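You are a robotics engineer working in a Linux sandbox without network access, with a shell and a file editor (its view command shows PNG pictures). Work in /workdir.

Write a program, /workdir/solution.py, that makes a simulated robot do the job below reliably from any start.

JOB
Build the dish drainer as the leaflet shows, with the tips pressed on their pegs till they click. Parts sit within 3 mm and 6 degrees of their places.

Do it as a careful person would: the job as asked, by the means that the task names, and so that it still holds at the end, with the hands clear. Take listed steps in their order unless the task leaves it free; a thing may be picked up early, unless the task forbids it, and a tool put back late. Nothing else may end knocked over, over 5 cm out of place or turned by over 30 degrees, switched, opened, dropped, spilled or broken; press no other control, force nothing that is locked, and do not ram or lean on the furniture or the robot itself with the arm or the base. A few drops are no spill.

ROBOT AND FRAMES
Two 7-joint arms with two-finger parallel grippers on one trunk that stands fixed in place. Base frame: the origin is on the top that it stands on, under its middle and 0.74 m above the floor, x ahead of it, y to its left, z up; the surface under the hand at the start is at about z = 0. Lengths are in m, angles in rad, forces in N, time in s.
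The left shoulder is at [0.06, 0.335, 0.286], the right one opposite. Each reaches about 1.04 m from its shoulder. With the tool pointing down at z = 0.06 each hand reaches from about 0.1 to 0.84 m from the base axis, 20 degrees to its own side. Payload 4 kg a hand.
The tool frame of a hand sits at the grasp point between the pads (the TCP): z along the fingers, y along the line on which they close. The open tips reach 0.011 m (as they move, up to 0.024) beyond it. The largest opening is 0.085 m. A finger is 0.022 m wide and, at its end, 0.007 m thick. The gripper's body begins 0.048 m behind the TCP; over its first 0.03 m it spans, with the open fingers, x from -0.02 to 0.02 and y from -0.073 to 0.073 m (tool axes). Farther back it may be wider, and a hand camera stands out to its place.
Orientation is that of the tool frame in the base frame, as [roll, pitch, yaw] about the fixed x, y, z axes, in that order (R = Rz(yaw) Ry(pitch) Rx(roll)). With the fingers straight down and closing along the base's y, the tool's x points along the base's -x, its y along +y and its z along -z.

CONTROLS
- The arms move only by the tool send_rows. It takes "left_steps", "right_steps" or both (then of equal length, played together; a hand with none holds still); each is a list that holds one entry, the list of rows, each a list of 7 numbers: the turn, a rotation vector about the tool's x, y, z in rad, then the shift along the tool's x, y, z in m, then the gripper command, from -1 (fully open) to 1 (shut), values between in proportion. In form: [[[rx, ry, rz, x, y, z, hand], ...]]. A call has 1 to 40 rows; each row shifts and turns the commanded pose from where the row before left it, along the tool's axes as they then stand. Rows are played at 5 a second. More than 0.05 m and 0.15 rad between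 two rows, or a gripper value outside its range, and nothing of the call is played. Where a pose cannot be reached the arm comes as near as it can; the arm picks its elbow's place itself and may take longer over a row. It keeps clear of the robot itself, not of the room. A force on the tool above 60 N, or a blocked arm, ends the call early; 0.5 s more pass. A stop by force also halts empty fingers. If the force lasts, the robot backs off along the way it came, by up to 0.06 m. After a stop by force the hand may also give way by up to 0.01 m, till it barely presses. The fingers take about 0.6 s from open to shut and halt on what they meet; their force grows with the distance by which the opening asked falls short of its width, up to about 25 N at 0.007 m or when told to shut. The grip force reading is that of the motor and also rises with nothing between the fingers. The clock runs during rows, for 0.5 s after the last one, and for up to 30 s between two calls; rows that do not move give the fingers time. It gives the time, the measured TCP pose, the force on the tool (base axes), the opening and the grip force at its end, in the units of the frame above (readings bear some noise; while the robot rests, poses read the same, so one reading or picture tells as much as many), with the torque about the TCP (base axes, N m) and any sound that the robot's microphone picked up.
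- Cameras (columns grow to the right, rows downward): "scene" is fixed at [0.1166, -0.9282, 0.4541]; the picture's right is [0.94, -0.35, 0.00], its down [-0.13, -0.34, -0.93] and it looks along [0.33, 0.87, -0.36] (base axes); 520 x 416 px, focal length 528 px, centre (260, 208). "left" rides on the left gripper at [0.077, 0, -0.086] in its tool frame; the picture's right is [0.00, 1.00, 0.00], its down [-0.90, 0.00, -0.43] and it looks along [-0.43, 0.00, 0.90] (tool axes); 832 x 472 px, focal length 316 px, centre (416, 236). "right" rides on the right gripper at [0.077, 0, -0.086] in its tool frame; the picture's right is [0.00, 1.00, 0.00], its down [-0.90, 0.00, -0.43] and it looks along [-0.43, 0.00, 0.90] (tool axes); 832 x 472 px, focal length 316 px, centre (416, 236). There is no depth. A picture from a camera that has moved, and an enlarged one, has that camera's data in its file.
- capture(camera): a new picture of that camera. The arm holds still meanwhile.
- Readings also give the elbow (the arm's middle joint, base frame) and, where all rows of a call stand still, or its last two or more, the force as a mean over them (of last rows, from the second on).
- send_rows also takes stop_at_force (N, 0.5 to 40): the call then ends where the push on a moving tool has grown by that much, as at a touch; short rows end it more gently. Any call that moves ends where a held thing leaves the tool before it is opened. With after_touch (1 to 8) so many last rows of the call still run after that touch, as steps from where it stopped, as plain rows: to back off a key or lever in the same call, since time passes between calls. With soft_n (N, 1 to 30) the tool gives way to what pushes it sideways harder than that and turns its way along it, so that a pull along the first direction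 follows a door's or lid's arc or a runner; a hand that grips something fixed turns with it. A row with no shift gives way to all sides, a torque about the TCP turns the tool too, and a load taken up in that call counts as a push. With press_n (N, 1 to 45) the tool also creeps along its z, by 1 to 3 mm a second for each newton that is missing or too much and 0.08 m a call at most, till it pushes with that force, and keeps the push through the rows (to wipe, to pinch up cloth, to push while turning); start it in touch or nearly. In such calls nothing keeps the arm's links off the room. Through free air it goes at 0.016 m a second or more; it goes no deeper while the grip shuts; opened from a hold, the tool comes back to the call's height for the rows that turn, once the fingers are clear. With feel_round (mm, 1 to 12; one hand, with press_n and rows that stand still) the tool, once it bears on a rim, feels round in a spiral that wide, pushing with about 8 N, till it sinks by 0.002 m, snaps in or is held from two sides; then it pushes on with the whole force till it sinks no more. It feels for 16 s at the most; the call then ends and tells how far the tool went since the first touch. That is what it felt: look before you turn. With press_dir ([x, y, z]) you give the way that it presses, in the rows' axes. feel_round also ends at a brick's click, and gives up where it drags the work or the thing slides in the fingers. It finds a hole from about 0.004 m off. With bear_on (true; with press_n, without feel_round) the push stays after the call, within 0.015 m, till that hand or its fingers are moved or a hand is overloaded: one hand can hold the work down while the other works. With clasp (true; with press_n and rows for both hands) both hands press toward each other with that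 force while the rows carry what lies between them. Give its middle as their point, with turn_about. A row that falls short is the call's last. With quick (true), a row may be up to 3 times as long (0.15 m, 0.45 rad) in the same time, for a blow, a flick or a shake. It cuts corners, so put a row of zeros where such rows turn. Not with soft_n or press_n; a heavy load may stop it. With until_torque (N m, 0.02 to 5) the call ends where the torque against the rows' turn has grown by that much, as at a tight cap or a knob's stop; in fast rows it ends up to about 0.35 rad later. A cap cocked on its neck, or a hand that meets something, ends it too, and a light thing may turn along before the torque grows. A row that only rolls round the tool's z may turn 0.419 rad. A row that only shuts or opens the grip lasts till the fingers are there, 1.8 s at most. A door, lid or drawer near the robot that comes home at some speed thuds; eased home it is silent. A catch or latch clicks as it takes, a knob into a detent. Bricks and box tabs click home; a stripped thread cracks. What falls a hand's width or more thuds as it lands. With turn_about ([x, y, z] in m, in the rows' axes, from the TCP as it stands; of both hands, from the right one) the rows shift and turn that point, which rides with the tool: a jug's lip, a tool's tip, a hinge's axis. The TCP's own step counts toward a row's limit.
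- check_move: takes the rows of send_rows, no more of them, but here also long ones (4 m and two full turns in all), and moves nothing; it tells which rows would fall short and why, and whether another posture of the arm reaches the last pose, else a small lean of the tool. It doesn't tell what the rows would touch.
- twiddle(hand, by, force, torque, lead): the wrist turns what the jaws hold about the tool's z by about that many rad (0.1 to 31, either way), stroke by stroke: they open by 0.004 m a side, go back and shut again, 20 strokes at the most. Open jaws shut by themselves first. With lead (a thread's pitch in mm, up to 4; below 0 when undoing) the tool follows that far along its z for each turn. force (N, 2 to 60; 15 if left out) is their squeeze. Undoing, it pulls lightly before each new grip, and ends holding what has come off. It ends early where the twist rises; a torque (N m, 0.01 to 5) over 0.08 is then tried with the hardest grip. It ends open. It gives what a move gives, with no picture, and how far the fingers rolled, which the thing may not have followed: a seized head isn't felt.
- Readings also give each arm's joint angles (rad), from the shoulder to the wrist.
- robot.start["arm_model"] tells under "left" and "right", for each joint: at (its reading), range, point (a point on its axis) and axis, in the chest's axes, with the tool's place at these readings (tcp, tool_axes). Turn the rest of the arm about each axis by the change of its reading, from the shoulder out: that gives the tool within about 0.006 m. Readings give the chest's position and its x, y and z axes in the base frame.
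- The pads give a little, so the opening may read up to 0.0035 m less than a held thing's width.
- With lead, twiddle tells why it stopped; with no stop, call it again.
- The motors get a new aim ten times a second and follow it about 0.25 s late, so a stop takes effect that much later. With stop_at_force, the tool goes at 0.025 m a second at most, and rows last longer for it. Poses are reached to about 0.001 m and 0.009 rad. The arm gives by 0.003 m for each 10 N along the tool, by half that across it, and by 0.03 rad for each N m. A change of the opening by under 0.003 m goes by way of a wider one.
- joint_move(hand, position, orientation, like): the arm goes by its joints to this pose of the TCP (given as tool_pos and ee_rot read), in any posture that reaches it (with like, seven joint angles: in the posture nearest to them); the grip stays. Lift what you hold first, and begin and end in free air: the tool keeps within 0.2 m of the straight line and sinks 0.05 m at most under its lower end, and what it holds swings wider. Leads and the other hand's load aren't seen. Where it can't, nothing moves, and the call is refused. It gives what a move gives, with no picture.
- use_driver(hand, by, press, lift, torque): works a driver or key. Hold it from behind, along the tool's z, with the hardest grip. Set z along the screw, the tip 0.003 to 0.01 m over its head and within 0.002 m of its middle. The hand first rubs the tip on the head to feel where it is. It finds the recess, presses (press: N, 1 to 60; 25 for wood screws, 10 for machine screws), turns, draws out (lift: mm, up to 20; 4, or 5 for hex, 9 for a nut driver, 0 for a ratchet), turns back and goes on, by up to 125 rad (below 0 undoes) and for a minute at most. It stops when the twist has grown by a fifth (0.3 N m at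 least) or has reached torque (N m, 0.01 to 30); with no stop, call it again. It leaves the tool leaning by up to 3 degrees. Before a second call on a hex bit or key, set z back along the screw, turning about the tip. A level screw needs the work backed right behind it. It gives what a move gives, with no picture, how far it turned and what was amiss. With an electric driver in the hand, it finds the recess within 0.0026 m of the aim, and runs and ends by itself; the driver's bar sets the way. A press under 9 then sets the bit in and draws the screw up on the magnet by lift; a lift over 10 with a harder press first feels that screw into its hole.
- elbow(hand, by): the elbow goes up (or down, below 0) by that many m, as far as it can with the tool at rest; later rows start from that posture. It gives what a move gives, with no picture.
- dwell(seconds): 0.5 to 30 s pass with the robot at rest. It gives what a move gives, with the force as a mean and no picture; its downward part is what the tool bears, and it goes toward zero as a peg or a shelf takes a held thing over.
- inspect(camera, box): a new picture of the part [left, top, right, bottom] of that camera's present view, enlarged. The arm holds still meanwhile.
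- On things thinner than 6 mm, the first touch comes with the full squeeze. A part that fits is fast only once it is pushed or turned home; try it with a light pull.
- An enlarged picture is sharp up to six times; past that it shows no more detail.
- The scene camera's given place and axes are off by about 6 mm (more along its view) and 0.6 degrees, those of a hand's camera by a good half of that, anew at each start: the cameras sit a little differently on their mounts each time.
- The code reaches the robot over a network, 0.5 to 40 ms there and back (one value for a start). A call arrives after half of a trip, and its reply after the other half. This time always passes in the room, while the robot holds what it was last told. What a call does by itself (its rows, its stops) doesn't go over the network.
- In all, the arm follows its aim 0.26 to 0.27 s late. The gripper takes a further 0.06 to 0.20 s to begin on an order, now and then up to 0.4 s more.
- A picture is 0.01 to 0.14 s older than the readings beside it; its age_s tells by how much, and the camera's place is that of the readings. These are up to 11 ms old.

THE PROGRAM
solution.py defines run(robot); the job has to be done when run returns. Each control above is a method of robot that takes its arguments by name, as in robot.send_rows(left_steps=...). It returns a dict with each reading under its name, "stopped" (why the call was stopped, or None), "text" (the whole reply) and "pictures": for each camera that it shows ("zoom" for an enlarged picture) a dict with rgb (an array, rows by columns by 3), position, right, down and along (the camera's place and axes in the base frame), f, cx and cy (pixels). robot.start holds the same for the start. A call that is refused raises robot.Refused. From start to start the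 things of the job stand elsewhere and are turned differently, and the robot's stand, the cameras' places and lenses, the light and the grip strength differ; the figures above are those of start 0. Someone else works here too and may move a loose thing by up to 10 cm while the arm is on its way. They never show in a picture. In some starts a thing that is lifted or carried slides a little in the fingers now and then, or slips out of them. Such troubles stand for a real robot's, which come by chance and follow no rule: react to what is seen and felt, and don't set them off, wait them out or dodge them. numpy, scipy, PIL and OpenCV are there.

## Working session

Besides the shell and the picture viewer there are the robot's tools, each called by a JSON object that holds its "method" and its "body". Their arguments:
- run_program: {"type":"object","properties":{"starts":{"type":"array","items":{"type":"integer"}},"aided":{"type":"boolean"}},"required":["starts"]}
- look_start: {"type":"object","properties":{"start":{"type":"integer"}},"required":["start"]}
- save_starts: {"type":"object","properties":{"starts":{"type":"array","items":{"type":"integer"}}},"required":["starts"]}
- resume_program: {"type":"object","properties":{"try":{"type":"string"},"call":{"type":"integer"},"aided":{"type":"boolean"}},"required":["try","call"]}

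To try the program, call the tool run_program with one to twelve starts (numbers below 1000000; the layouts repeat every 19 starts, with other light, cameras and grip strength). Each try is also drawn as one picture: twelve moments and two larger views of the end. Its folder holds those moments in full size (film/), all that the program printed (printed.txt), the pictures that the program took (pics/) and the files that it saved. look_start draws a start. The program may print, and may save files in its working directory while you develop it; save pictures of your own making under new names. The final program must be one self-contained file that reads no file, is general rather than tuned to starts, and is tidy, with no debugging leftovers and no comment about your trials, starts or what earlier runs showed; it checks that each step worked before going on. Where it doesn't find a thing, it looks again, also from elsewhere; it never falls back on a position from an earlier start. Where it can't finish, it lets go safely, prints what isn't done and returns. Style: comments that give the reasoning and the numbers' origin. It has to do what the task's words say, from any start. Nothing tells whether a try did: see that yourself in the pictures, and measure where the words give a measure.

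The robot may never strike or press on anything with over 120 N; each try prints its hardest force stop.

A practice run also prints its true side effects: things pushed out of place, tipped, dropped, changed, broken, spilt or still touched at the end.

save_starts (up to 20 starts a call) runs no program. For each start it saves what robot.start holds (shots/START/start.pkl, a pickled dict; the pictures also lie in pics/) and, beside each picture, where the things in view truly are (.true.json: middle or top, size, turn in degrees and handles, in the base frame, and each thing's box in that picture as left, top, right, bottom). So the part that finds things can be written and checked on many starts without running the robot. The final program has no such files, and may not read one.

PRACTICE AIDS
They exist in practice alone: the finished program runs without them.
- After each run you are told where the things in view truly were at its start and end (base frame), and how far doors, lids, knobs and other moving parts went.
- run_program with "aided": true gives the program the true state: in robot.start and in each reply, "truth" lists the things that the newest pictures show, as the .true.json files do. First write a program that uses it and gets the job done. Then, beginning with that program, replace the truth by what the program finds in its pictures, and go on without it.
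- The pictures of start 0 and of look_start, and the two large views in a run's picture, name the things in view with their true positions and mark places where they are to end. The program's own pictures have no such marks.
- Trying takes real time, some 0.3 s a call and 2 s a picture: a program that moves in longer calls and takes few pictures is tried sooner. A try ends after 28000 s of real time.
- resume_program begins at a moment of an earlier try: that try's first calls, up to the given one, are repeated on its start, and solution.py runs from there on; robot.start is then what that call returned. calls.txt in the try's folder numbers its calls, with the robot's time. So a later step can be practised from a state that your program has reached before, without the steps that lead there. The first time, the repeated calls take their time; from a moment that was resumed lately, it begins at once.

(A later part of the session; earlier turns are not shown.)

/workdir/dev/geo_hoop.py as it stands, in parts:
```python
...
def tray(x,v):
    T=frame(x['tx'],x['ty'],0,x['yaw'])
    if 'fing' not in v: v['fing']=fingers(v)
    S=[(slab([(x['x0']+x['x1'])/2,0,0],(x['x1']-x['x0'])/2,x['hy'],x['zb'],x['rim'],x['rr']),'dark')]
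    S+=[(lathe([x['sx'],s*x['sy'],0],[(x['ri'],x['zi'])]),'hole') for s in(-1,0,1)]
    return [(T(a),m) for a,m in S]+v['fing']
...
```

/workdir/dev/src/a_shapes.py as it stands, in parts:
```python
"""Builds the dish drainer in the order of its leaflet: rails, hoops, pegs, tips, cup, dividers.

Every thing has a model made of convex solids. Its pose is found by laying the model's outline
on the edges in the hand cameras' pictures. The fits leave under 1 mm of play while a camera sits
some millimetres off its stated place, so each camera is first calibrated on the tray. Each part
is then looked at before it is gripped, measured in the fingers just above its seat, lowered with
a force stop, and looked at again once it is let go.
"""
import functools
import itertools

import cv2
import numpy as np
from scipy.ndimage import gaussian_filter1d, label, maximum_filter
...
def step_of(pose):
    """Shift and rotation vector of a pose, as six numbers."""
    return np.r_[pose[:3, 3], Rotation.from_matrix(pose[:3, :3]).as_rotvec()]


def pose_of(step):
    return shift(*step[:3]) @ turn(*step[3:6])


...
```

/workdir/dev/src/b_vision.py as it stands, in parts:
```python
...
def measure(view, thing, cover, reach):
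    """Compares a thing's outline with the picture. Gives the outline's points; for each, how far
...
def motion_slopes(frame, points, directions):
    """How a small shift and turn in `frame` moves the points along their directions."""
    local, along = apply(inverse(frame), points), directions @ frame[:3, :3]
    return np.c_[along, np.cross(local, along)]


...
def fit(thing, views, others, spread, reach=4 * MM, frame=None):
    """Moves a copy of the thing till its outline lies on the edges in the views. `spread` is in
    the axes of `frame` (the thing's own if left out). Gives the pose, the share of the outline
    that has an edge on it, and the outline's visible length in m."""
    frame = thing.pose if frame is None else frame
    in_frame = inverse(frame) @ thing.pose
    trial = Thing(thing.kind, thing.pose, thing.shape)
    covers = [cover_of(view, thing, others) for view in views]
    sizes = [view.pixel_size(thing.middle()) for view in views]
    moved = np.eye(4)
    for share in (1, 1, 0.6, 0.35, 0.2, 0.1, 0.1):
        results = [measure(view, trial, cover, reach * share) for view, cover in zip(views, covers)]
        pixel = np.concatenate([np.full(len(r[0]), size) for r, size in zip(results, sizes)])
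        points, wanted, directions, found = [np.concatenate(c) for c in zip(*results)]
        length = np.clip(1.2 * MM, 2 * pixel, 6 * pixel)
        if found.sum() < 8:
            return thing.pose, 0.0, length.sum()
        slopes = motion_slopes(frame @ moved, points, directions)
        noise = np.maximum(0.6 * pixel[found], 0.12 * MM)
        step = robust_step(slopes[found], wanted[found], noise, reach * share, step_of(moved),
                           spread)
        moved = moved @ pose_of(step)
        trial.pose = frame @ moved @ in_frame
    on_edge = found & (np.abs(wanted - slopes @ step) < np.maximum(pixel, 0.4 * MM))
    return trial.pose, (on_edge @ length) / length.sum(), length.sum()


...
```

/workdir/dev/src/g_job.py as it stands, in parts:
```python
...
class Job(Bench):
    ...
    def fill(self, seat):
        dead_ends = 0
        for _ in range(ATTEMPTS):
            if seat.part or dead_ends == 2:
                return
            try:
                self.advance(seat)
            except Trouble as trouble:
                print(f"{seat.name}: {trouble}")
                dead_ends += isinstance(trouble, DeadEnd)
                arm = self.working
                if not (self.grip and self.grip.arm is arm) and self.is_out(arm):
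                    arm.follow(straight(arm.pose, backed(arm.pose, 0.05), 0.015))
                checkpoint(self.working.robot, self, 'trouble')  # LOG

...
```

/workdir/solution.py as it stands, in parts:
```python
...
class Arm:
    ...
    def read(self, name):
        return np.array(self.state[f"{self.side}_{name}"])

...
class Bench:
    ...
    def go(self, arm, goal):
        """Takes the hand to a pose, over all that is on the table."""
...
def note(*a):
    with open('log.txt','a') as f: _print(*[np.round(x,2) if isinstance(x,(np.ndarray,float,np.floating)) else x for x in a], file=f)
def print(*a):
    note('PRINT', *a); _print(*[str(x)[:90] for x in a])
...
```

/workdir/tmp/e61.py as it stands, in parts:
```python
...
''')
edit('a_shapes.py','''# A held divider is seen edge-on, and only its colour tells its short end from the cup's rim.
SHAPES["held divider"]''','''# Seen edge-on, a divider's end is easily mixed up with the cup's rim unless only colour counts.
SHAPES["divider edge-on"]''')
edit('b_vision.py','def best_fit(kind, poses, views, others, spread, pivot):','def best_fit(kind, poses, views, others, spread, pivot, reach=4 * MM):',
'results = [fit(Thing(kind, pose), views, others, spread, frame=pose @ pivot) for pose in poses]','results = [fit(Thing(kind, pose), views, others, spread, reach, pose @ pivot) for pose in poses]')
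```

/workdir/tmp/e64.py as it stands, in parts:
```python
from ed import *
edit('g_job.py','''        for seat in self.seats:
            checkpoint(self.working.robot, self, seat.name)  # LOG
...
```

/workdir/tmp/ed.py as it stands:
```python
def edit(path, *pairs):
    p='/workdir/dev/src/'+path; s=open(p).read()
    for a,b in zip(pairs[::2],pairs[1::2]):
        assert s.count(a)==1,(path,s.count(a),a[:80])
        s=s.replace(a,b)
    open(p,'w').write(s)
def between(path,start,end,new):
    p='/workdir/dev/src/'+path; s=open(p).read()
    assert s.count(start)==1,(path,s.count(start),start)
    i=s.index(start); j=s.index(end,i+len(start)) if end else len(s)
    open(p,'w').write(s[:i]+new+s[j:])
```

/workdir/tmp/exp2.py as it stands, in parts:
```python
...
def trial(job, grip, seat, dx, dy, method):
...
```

View /workdir/tmp/a.png

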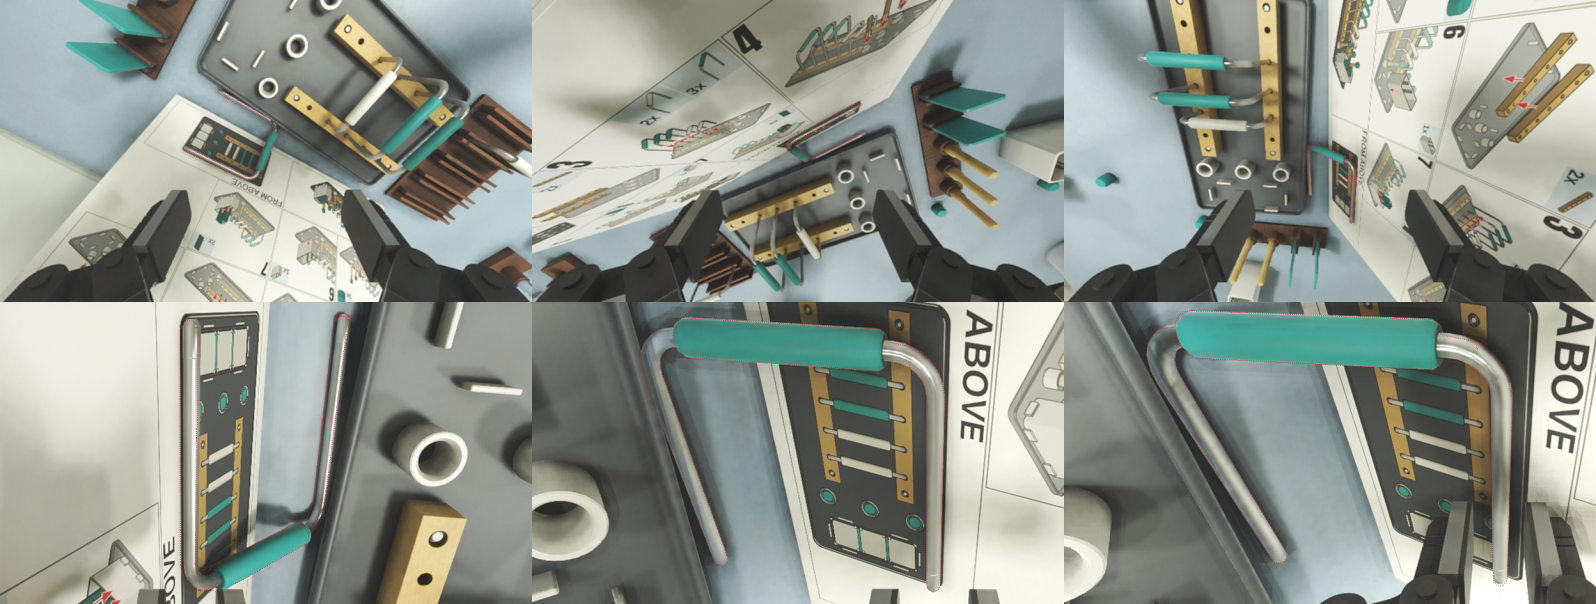

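```bash
cd /workdir/tmp; cat > e65.py <<'E'
from ed import *
between('a_shapes.py','"""Builds the dish drainer','import functools','''"""Builds the dish drainer in the order of its leaflet: rails, hoops, pegs, tips, cup, dividers.

Every thing has a model made of convex solids. Its pose is found by laying the model's outline
on the edges in the hand cameras' pictures. The fits leave under 1 mm of play while a camera sits
some millimetres off its stated place, so each camera is first calibrated on the tray. Each part
is then looked at before it is gripped, measured in the fingers just above its seat, lowered with
a force stop, and looked at again once it is let go. A tip is pressed till its click is heard.

A part that has been moved or has slipped out of the fingers is searched for. If it then lies so
that no grip leads to its seat, it is passed from hand to hand, laid down another way first, or
pushed to where the fingers have room.
"""
''')
edit('b_vision.py','''    frame = thing.pose if frame is None else frame
''','''    if not views:
        return thing.pose, 0.0, 0.0
    frame = thing.pose if frame is None else frame
''','''    moved = np.eye(4)
    for share in (1, 1, 0.6, 0.35, 0.2, 0.1, 0.1):
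        results = [measure(view, trial, cover, reach * share) for view, cover in zip(views, covers)]
''','''    change = np.eye(4)
    for near in reach * np.array([1, 1, 0.6, 0.35, 0.2, 0.1, 0.1]):
        results = [measure(view, trial, cover, near) for view, cover in zip(views, covers)]
''','''motion_slopes(frame @ moved, points, directions)''','''motion_slopes(frame @ change, points, directions)''',
'''noise, reach * share, step_of(moved),
                           spread)
        moved = moved @ pose_of(step)
        trial.pose = frame @ moved @ in_frame
''','''noise, near, step_of(change), spread)
        change = change @ pose_of(step)
        trial.pose = frame @ change @ in_frame
''')
edit('g_job.py','''        except Trouble as trouble:
            print(trouble)
    undone''','''        except Exception as trouble:  # whatever it is, the hand still has to let go and leave
            print(f"Broke off: {trouble}")
            import traceback; note(traceback.format_exc())  # LOG
    undone''')
E
python e65.py; cd ..; dev/build.sh final; wc -l solution.py; awk 'length>100{print FILENAME":"FNR": "length}' solution.py | tr '\n' ' ' | sed 's/solution.py://g'; echo; python -m pyflakes solution.py 2>&1 | head; grep -n 'note(\|pp(\|checkpoint\|\.number\|\.value' solution.py; python - <<'E'
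import ast,re
src=open('/workdir/solution.py').read(); tree=ast.parse(src)
# unused locals and unused top-level names
for fn in ast.walk(tree):
    if isinstance(fn,ast.FunctionDef):
        st={n.id for n in ast.walk(fn) if isinstance(n,ast.Name) and isinstance(n.ctx,ast.Store)}|{a.arg for a in fn.args.args}
        ld={n.id for n in ast.walk(fn) if isinstance(n,ast.Name) and isinstance(n.ctx,ast.Load)}
        if st-ld-{'_','self'}: print(fn.name,st-ld-{'_','self'})
        if len(re.findall(r'\b'+fn.name+r'\b',src))<2: print('unused def',fn.name)
for n in tree.body:
    if isinstance(n,ast.Assign):
        for t in ast.walk(n.targets[0]):
            if isinstance(t,ast.Name) and len(re.findall(r'\b'+t.id+r'\b',src))<2: print('unused',t.id)
for a in set(re.findall(r'self\.(\w+)',src)):
    if len(re.findall(r'\.'+a+r'\b',src))<2 and 'def '+a not in src: print('attr',a)
E
```

```text
2429 solution.py
219: 102 439: 104 591: 101 730: 101 801: 104 938: 104 1138: 101 1315: 101 1334: 103 1429: 101 1447: 102 1454: 103 1458: 102 1484: 104 1558: 104 1591: 103 1686: 101 1849: 103 1892: 105 1945: 103 1958: 102 1962: 102 2092: 101 2094: 103 2253: 101 2356: 103 2387: 104 
python3.13: No module named pyflakes
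unused def run
follow_holder {'length'}
measure_held {'length'}
aim {'length'}
misfit {'length', 'share'}
```

```bash
cd /workdir; cat dev/build.sh; wc -l solution.py dev/src/*.py; cat tmp/ed.py
```

```text
#!/bin/bash
cd /workdir/dev
if [ "$1" = final ]; then python - <<'P'
import glob
parts=[''.join(l for l in open(f) if not l.rstrip().endswith('# LOG')).strip('\n') for f in sorted(glob.glob('src/*.py'))]
open('../solution.py','w').write('\n\n\n'.join(parts)+'\n')
P
else cat src/*.py hooks.py $1 > ../solution.py; fi
python -m py_compile ../solution.py
  2429 solution.py
   311 dev/src/a_shapes.py
   291 dev/src/b_vision.py
   411 dev/src/c_find.py
   245 dev/src/d_motion.py
   359 dev/src/e_plan.py
   361 dev/src/f_bench.py
   479 dev/src/g_job.py
  4886 total
def edit(path, *pairs):
    p='/workdir/dev/src/'+path; s=open(p).read()
    for a,b in zip(pairs[::2],pairs[1::2]):
        assert s.count(a)==1,(path,s.count(a),a[:80])
        s=s.replace(a,b)
    open(p,'w').write(s)
def between(path,start,end,new):
    p='/workdir/dev/src/'+path; s=open(p).read()
    assert s.count(start)==1,(path,s.count(start),start)
    i=s.index(start); j=s.index(end,i+len(start)) if end else len(s)
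    open(p,'w').write(s[:i]+new+s[j:])
```

```bash
cd /workdir; sed -n 1,520p solution.py
```

```text
"""Builds the dish drainer in the order of its leaflet: rails, hoops, pegs, tips, cup, dividers.

Every thing has a model made of convex solids. Its pose is found by laying the model's outline
on the edges in the hand cameras' pictures. The fits leave under 1 mm of play while a camera sits
some millimetres off its stated place, so each camera is first calibrated on the tray. Each part
is then looked at before it is gripped, measured in the fingers just above its seat, lowered with
a force stop, and looked at again once it is let go. A tip is pressed till its click is heard.

A part that has been moved or has slipped out of the fingers is searched for. If it then lies so
that no grip leads to its seat, it is passed from hand to hand, laid down another way first, or
pushed to where the fingers have room.
"""
import functools
import itertools

import cv2
import numpy as np
from scipy.ndimage import gaussian_filter1d, label, maximum_filter
from scipy.spatial import ConvexHull, KDTree
from scipy.spatial.transform import Rotation

MM = 0.001
DEG = np.pi / 180
UP = np.array([0.0, 0.0, 1.0])


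class Trouble(Exception):
    """A step did not work; the text says what was seen or felt."""


class DeadEnd(Trouble):
    """All that could be thought of was tried, so more than one more go is of no use."""


# ---------------------------------------------------------------------------------------------
# Poses: 4 x 4 matrices, in metres
# ---------------------------------------------------------------------------------------------

def shift(x=0.0, y=0.0, z=0.0):
    pose = np.eye(4)
    pose[:3, 3] = x, y, z
    return pose


def turn(x=0.0, y=0.0, z=0.0):
    """The pose that turns by this rotation vector."""
    pose = np.eye(4)
    pose[:3, :3] = Rotation.from_rotvec([x, y, z]).as_matrix()
    return pose


def inverse(pose):
    """Transposing instead would let rounding errors multiply as poses are updated."""
    return np.linalg.inv(pose)


def apply(pose, points):
    return np.asarray(points) @ pose[:3, :3].T + pose[:3, 3]


def step_of(pose):
    """Shift and rotation vector of a pose, as six numbers."""
    return np.r_[pose[:3, 3], Rotation.from_matrix(pose[:3, :3]).as_rotvec()]


def pose_of(step):
    return shift(*step[:3]) @ turn(*step[3:6])


def heading(pose):
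    return np.arctan2(pose[1, 0], pose[0, 0])


def lean(pose):
    """Angle between the pose's z and the vertical."""
    return np.arccos(np.clip(pose[2, 2], -1, 1))


def distance(a, b):
    return np.linalg.norm(a[:3, 3] - b[:3, 3])


def angle_between(a, b):
    return np.arccos(np.clip(((a[:3, :3] * b[:3, :3]).sum() - 1) / 2, -1, 1))


def about(frame, change):
    """A change that is given in the axes of `frame`."""
    return frame @ change @ inverse(frame)


def wrap(angle):
    return (angle + np.pi) % (2 * np.pi) - np.pi


HAND_DOWN = turn(y=np.pi)


# ---------------------------------------------------------------------------------------------
# Shapes. All sizes are in mm, measured in enlarged pictures from calibrated hand cameras.
# ---------------------------------------------------------------------------------------------

class Solid:
    """A convex piece of a thing. `look` names its colour; None is for a piece that is only in
    the way. A "hole" is a flat dark spot that faces along the thing's z, or down if at z = 0."""

    def __init__(self, points_mm, look=None):
        self.points = np.asarray(points_mm, float) * MM
        self.look = look
        self.stuff = look and look.split()[0]
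        self.centre = (self.points.min(0) + self.points.max(0)) / 2
        self.radius = np.linalg.norm(self.points - self.centre, axis=1).max()

    def planes(self):
        return np.unique(ConvexHull(self.points).equations.round(7), axis=0)

    def surface(self):
        """Points all over the faces: 3 mm apart, and further on large pieces."""
        spacing = max(3 * MM, self.radius / 30)
        points = []
        for a, b, c in self.points[ConvexHull(self.points).simplices]:
            count = int(max(np.linalg.norm(side) for side in (b - a, c - a, c - b)) / spacing) + 1
            u, v = np.mgrid[:count + 1, :count + 1].reshape(2, -1, 1) / count
            points.append((a + u * (b - a) + v * (c - a))[(u + v).ravel() <= 1])
        points = np.vstack(points)
        return points[np.unique((points / spacing).round(), axis=0, return_index=True)[1]]


def moved(shape, pose):
    return [Solid(apply(pose, solid.points) / MM, solid.look) for solid in shape]


def lathe(profile, x=0.0, y=0.0, sides=32):
    """Corners of a round piece; `profile` lists (radius, z)."""
    angles = np.arange(sides) * 2 * np.pi / sides
    return np.array([[x + r * np.cos(a), y + r * np.sin(a), z] for r, z in profile for a in angles])


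def block(half_x, half_y, heights, x=0.0, y=0.0, rounding=0.0):
    """Corners of a box whose upright edges may be rounded."""
    rim = []
    for quarter, (sx, sy) in enumerate([(1, 1), (-1, 1), (-1, -1), (1, -1)]):
        for a in np.linspace(0, np.pi / 2, 5 if rounding else 1) + quarter * np.pi / 2:
            rim.append([x + sx * (half_x - rounding) + rounding * np.cos(a),
                        y + sy * (half_y - rounding) + rounding * np.sin(a)])
    return np.array([[px, py, z] for z in heights for px, py in rim])


def rod(start, end, radius, sides=16):
    """Corners of a cylinder between two points (x, z) of the plane y = 0."""
    (x0, z0), (x1, z1) = start, end
    across = np.array([z0 - z1, 0, x1 - x0]) / np.hypot(x1 - x0, z1 - z0)
    angles = np.arange(sides) * 2 * np.pi / sides
    ring = radius * (np.outer(np.cos(angles), [0, 1, 0]) + np.outer(np.sin(angles), across))
    return np.vstack([ring + [x0, 0, z0], ring + [x1, 0, z1]])


# The tray's x runs from its hoop end to its cup end, as in the leaflet's view from above.
FLOOR = 8.5
RAIL_X, RAIL_Y, PIN_SPAN = -58, 50, 95
HOOP_PITCH = 36
HOOP_HEIGHT = {"low hoop": 70, "tall hoop": 105}
SOCKET_X, SOCKET_Y = 76, 62
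CUP_X = 135
SLOT_Y = 21.3


def tray_shape():
    solids = [Solid(block(175, 100, (FLOOR - 0.5, FLOOR), rounding=14))]
    for s, t in itertools.product((-1, 1), repeat=2):
        pin = lathe([(4, FLOOR), (4, 26), (2, 29)], RAIL_X + s * PIN_SPAN, t * RAIL_Y, 20)
        solids.append(Solid(pin, "white"))
        solids.append(Solid(block(1.45, 11.9, (FLOOR, 20), CUP_X + s * 27.5, t * 40), "white"))
    for s in (-1, 1):
        solids.append(Solid(block(11.9, 1.45, (FLOOR, 20), CUP_X, s * 67.5), "white"))
        solids.append(Solid(block(161, 1.5, (0, 15.2), y=s * 98.4)))
        solids.append(Solid(block(1.5, 86, (0, 15.2), x=s * 173.4)))
    for s in (-1, 0, 1):
        solids.append(Solid(lathe([(13.1, FLOOR), (13.1, 29.7)], SOCKET_X, s * SOCKET_Y), "white"))
    return solids


def rail_shape():
    holes = [(3.85, k * HOOP_PITCH) for k in range(-2, 3)] + [(4.65, s * PIN_SPAN) for s in (-1, 1)]
    return ([Solid(block(107, 10.9, (0, 22)), "wood")]
            + [Solid(lathe([(r, 22)], x, sides=24), "hole") for r, x in holes])


def hoop_shape(height, look):
    """6 mm wire with round-ended legs 100 mm apart, bends of 14 mm radius and a sleeve on top."""
    solids = [Solid(rod((-33, height), (33, height), 6.1, 24), look)]
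    for s in (-1, 1):
        bend = [(s * (36 + 14 * np.cos(a)), height - 14 + 14 * np.sin(a))
                for a in np.linspace(0, np.pi / 2, 4)]
        solids.append(Solid(lathe([(1.2, 0.2), (2.4, 1.2), (3, 3), (3, 40)], s * 50, sides=16),
                            "steel end"))
        line = [(s * 50, 39)] + bend[:-1] + [(s * 32, height)]
        solids += [Solid(rod(a, b, 3), "steel") for a, b in zip(line, line[1:])]
    return solids


def cup_shape():
    """A floor and four walls, 3 mm thick."""
    corners = np.vstack([block(65, 25, (0, 79.5), rounding=6), block(62, 22, (0, 79.5))])
    walls = [corners[s * corners[:, axis] >= inner] for axis, inner in enumerate((62, 22))
             for s in (-1, 1)]
    return ([Solid(wall, "cup") for wall in walls + [block(65, 25, (0, 3), rounding=6)]]
            + [Solid(block(62, 22, (79.5,), rounding=3), "hole")])


def leaflet_shape():
    """The card leans back along x and makes a wedge with its prop. Its white edge can be faint,
    so the dark picture of the drainer from above helps to know it."""
    slope = np.array([185, 0, 263]) / np.hypot(185, 263)
    card = [[x, y, z] for x, z in ((0, 2), (185, 265), (188, 263), (3, 0)) for y in (-212, 212)]
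    picture = [up * slope + [0, y, 2] for up in (11, 75) for y in (-42, -162)]
    return [Solid(card, "cup"), Solid(picture, "hole"), Solid(card + [[193, -212, 0], [193, 212, 0]])]


SHAPES = {
    "tray": tray_shape(),
    # The rounded rim is no help in measuring the tray, but it is in finding it.
    "tray and rim": tray_shape() + [Solid(block(175, 100, (0, FLOOR), rounding=14), "dark")],
    "rail": rail_shape(),
    "low hoop": hoop_shape(HOOP_HEIGHT["low hoop"], "sleeve"),
    "tall hoop": hoop_shape(HOOP_HEIGHT["tall hoop"], "teal"),
    "peg": [Solid(lathe([(8, 0), (8, 36), (6, 40)]), "wood"),
            Solid(lathe([(6, 30), (6, 97), (4.2, 100)]), "wood")],
    "tip": [Solid(lathe([(10.45, 0), (10.45, 15.3), (8, 20)], sides=40), "teal"),
            Solid(lathe([(6.5, 0)]), "hole")],
    "cup": cup_shape(),
    "divider": [Solid(block(21, 46, (-1.8, 1.8), y=46, rounding=4)[:, [0, 2, 1]], "teal")],
    "hoop holder": [Solid(block(68, 105, (0, 8)), "brown")]
    + [Solid(block(60, 8, (8, 30), y=k * 42)) for k in range(-2, 3)],
    "peg holder": [Solid(block(28, 110, (0, 8)), "brown")]
    + [Solid(lathe([(13, 8), (13, 29)], y=k * 45, sides=12)) for k in (-2, -1, 0)]
    + [Solid(block(26, 7, (8, 29), y=k * 45)) for k in (1, 2)],
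    "leaflet": leaflet_shape(),
    # Left of the hoop holder stand someone else's bottles and a tap, up to 0.2 m high.
    "neighbour": [Solid(block(300, 120, (0, 220), y=640))],
}
SHAPES.update({"sleeve of " + kind: SHAPES[kind][:1] for kind in HOOP_HEIGHT})
# Seen edge-on, a divider's end is easily mixed up with the cup's rim unless only colour counts.
SHAPES["divider edge-on"] = [Solid(SHAPES["divider"][0].points / MM, "teal alone")]
ROUND_KINDS = ("peg", "tip")
ON_THE_TABLE = {"rail": 2, "cup": 1, "tip": 3}  # the parts that stand by themselves
# What each holder brings, on its floor of 8 mm. It is much easier to know with its parts in it.
SLOTS = {holder: [(kind, shift(0, (k - 2) * pitch * MM, 8 * MM)) for k, kind in enumerate(kinds)]
         for holder, pitch, kinds in (("hoop holder", 42, ["low hoop"] * 2 + ["tall hoop"] * 3),
                                      ("peg holder", 45, ["peg"] * 3 + ["divider"] * 2))}
SHAPES.update({"full " + holder: sum((moved(SHAPES[kind], pose) for kind, pose in slots),
                                     SHAPES[holder]) for holder, slots in SLOTS.items()})


def finger_reach(opening):
    """How far the fingertips stand out past the TCP: they swing on links of 57 mm."""
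    return (np.sqrt(57 ** 2 - (opening / MM / 2 - 5) ** 2) - 35.3) * MM


@functools.lru_cache(maxsize=None)
def finger_shape(opening_mm):
    """The two fingers with their links, and the palm, in the tool frame."""
    inner, end = opening_mm / 2, finger_reach(opening_mm * MM) / MM
    elbow = -66 - 0.28 * opening_mm
    outlines = [(11, [(inner, end), (inner + 7, end), (inner + 13, end - 7),
                      (inner + 13, end - 38), (inner, end - 38)]),
                (19.5, [(inner, end - 40), (inner + 13, end - 38), (20, -82), (6, -82)]),
                (14, [(inner + 10, end - 40), (inner + 30, end - 44), (68, elbow + 4),
                      (60, elbow - 6), (inner + 10, end - 54)])]
    solids = [Solid([[x, s * y, z] for x in (-half, half) for y, z in outline])
              for half, outline in outlines for s in (-1, 1)]
    palm = [[x, s * y, z] for s in (-1, 1) for w, y, z in ((16, 22, -50), (20, 42, -85))
            for x in (-w, w)]
    return solids + [Solid(palm)]


# The rest of the hand: its body, the camera, the box opposite, the wrist's housing and the wrist.
HAND_SHAPE = [Solid(lathe([(40, -85), (40, -150)], sides=12)),
              Solid(block(22, 17, (-84, -118), x=78)),
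              Solid(block(13, 17, (-82, -120), x=-43)),
              Solid(block(25, 46, (-142, -167), x=56)),
              Solid(lathe([(42, -150), (48, -340)], sides=12))]

# The feet of the two arms and the camera post between them, in the base frame.
ROBOT_SHAPE = [Solid(lathe([(50, 0), (50, 340)], x, y, 12))
               for x, y in ((60, 335), (0, 0), (60, -335))]


class Thing:
    """Something on the table, with its pose as last seen."""

    def __init__(self, kind, pose, shape=None):
        self.kind = kind
        self.pose = pose
        self.shape = shape or SHAPES[kind]
        self.holder = None  # while it stands in one

    def corners(self):
        return apply(self.pose, np.vstack([solid.points for solid in self.shape]))

    def surface(self):
        return apply(self.pose, np.vstack([solid.surface for solid in self.shape
                                           if solid.look != "hole"]))

    def middle(self):
        corners = self.corners()
        return (corners.min(0) + corners.max(0)) / 2


# ---------------------------------------------------------------------------------------------
# Seeing
# ---------------------------------------------------------------------------------------------

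# For each look, the mixes of red, green and blue that drop where one leaves such a thing. A drop
# in such a mix keeps its place under any colour cast. Between the fingers teal goes nearly black.
# Steel mirrors what is round it, so either way counts; a leg's end is only clear over its hole.
BRIGHT, DARK, WARM, TEAL = np.array([(0.5, 0.4, 0.1), (-0.5, -0.5, 0.0), (1.0, 0.2, -0.8),
                                     (-1.0, 0.7, 0.3)])
EDGE_MIXES = {"white": [BRIGHT], "hole": [DARK], "dark": [DARK], "wood": [(0.8, 0.2, -1.0)],
              "teal": [TEAL, 0.3 * DARK], "teal alone": [TEAL], "cup": [WARM, 0.4 * BRIGHT],
              "brown": [(0.3, -0.4, -0.6)], "sleeve": [BRIGHT, (1.5, 0, -1.5)],
              "steel": [BRIGHT, DARK], "steel end": [BRIGHT]}
WEAK_EDGE = 3.0  # grey levels a pixel; the cameras' grain stays below this after smoothing


class Lens:
    """How a hand camera differs from its stated place and focal length."""

    def __init__(self):
        self.offset = np.eye(4)
        self.scale = 1.0


class View:
    """A picture from a hand camera, with the pose that the hand had."""

    def __init__(self, picture, lens, tool, opening):
        self.rgb = picture["rgb"].astype(np.float32)
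        self.size = np.array(self.rgb.shape[1::-1])
        self.stated = stated_camera(picture)
        self.stated_focal = picture["f"]
        self.centre = np.array([picture["cx"], picture["cy"]]) - 0.5
        self.lens = lens
        self.tool = tool
        self.fingers = Thing("fingers", tool, finger_shape(round(opening / MM)))

    @property
    def camera(self):
        return self.stated @ self.lens.offset

    @property
    def focal(self):
        return self.stated_focal * self.lens.scale

    def project(self, points):
        """Pixels of points in the base frame. What is behind the camera lands far outside."""
        local = apply(inverse(self.camera), points)
        return local[..., :2] / np.maximum(local[..., 2:], 5 * MM) * self.focal + self.centre

    def shows(self, pixels, border=3):
        return ((pixels >= border) & (pixels <= self.size - 1 - border)).all(-1)

    def pixel_size(self, point):
        """The width in m that one pixel covers at this point."""
        return max(apply(inverse(self.camera), point)[2], 0.03) / self.focal

    def colours(self, pixels):
        pixels = pixels.astype(np.float32)
        return cv2.remap(self.rgb, pixels[..., 0], pixels[..., 1], cv2.INTER_LINEAR,
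                         borderMode=cv2.BORDER_REPLICATE)


def stated_camera(picture):
    left, _, right = np.linalg.svd(np.array([picture[k] for k in ("right", "down", "along")]).T)
    pose = shift(*picture["position"])
    pose[:3, :3] = left @ right
    return pose


class Shadow:
    """The convex patch that one solid covers in a view."""

    def __init__(self, view, solid, pose):
        self.solid, self.pose = solid, pose
        points = apply(pose, solid.points)
        pixels = view.project(points)
        order = cv2.convexHull(pixels.astype(np.float32), returnPoints=False).ravel()
        self.points, self.pixels = points[order], pixels[order]
        sides = np.roll(self.pixels, -1, 0) - self.pixels
        self.lengths = np.maximum(np.hypot(*sides.T), 1e-6)
        self.normals = np.c_[sides[:, 1], -sides[:, 0]] / self.lengths[:, None]
        self.low, self.high = self.pixels.min(0), self.pixels.max(0)

    def rim(self, spacing):
        """Points round the patch's rim, `spacing` pixels apart, and their outward normals."""
        ends = np.r_[0, np.cumsum(self.lengths)]
        along = np.arange(spacing / 2, ends[-1], spacing)
        side = np.searchsorted(ends, along, "right") - 1
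        part = ((along - ends[side]) / self.lengths[side])[:, None]
        points = self.points[side] * (1 - part) + np.roll(self.points, -1, 0)[side] * part
        return points, self.normals[side]

    def covers(self, pixels, margin):
        offsets = (self.pixels * self.normals).sum(1)
        return (pixels @ self.normals.T - offsets).max(1) < margin

    def in_front_of(self, eye, points):
        """Whether the rays from the eye enter this solid before they reach their points."""
        to_solid = inverse(self.pose)
        eye, points = apply(to_solid, eye), apply(to_solid, points)
        planes = self.solid.planes
        height = planes[:, :3] @ eye + planes[:, 3]
        facing = height > 0
        lengths = np.linalg.norm(points - eye, axis=1)
        rays = (points - eye) / lengths[:, None]
        entry = (height[facing] / np.maximum(-rays @ planes[facing, :3].T, 1e-9)).max(1, initial=0)
        # A ray that only grazes the solid passes it at its far end at the latest.
        return np.minimum(entry, (rays @ (self.solid.points - eye).T).max(1)) < lengths - 0.7 * MM


def shadows(view, things):
    """The shadows of the things' solids, but for those that lie behind the camera."""
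    to_camera = inverse(view.camera)
    return [Shadow(view, solid, thing.pose) for thing in things for solid in thing.shape
            if apply(to_camera @ thing.pose, solid.points)[:, 2].max() > 0]


def cover_of(view, thing, others):
    """The shadows of the fingers and of other things that come near this thing in a view."""
    pixels = view.project(thing.corners())
    margin = 0.015 / view.pixel_size(thing.middle())
    low, high = pixels.min(0) - margin, pixels.max(0) + margin
    near = []
    for other in others + [view.fingers]:
        pixels = view.project(other.corners())
        if other is not thing and (pixels.max(0) > low).all() and (pixels.min(0) < high).all():
            near += [s for s in shadows(view, [other]) if (s.high > low).all() and (s.low < high).all()]
    return near


def outline(view, thing, cover, spacing):
    """The edges of a thing that should show in a view, by look: {look: (points, normals)}.
    `cover` holds the shadows of what else is there."""
    eye = view.camera[:3, 3]
    own = shadows(view, [thing])
    blockers = [s for s in own + cover if s.solid.look != "hole"]
    found = {}
    for shadow in own:
        look = shadow.solid.look
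        if look is None or (shadow.high < 0).any() or (shadow.low > view.size).any():
            continue
        facing = thing.pose[:3, 2] * (1 if shadow.solid.centre[2] else -1)
        if look == "hole" and (eye - shadow.points[0]) @ facing < 0.02:
            continue
        points, normals = shadow.rim(spacing)
        pixels = view.project(points)
        seen = view.shows(pixels)
        for other in blockers:
            if other is shadow or (other.low > shadow.high + 3).any() \
                    or (other.high < shadow.low - 3).any():
                continue
            if other.solid.stuff == shadow.solid.stuff:  # no edge shows within one colour
                seen &= ~other.covers(pixels + 1.5 * normals, 0.5)
            elif not (look == "hole" and other in own):
                near = seen & other.covers(pixels, 2.5)
                if near.any():
                    seen[near] = ~other.in_front_of(eye, points[near])
        if seen.any():
            found.setdefault(look, []).append((points[seen], normals[seen]))
    return {look: tuple(np.vstack(part) for part in zip(*pieces)) for look, pieces in found.items()}


def find_edges(view, look, pixels, normals, reach):
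    """Offset along each normal of the best edge within `reach` pixels, and its strength."""
    steps = np.arange(-reach - 2, reach + 2.01, 0.5)
    lines = pixels[:, None] + normals[:, None] * steps[:, None]
    sideways = normals[:, None, ::-1] * [-1, 1]
    profile = sum(view.colours(lines + k * sideways) for k in (-1, 0, 1)) / 3
    slope = 2 * gaussian_filter1d(profile, 1.4, axis=1, order=1)
    slope = (-slope @ np.transpose(EDGE_MIXES[look])).max(2)
    peaks = np.zeros_like(slope)
    inner = slope[:, 1:-1]
    peaks[:, 1:-1] = np.where((inner >= slope[:, :-2]) & (inner > slope[:, 2:]), inner, 0)
    # The root keeps a strong edge further off from outvoting a fair one close by.
    best = (np.sqrt(np.maximum(peaks, 0)) * np.exp(-0.5 * (steps / reach) ** 2)).argmax(1)
    best, rows = best.clip(1, len(steps) - 2), np.arange(len(pixels))
    before, at, after = slope[rows, best - 1], slope[rows, best], slope[rows, best + 1]
    between = ((before - after) / np.minimum(before - 2 * at + after, -1e-6)).clip(-1, 1)
    return steps[best] + 0.25 * between, peaks[rows, best]


def measure(view, thing, cover, reach):
    """Compares a thing's outline with the picture. Gives the outline's points; for each, how far
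    (m, across the view) it should move, and along which direction in space; and whether an edge
    was found there at all."""
    size = view.pixel_size(thing.middle())
    camera = view.camera
    parts = [(np.zeros((0, 3)), np.zeros(0), np.zeros((0, 3)), np.zeros(0, bool))]
    spacing = np.clip(1.2 * MM / size, 2, 6)
    for look, (points, normals) in outline(view, thing, cover, spacing).items():
        pixels = view.project(points)
        offset, strength = find_edges(view, look, pixels, normals, max(2.0, reach / size))
        depth = apply(inverse(camera), points)[:, 2]
        slant = ((pixels - view.centre) * normals).sum(1) / view.focal
        parts.append((points, offset * depth / view.focal,
                      np.c_[normals, -slant] @ camera[:3, :3].T, strength > WEAK_EDGE))
    return [np.concatenate(column) for column in zip(*parts)]


def robust_step(slopes, wanted, noise, reach, drift, spread):
    """Least squares in which edges count little that stray by a good part of `reach`. `drift` is
    how far the unknowns are from what was believed before, `spread` how far they may well be."""
    step = np.zeros(len(spread))
    for _ in range(8):
        misfit = wanted - slopes @ step
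        scale = np.maximum(noise, 1.5 * np.median(np.abs(misfit)))
        tolerance = np.maximum(scale, 0.4 * reach)
        # Neighbouring edge points share their errors; some eight of them count as one.
```

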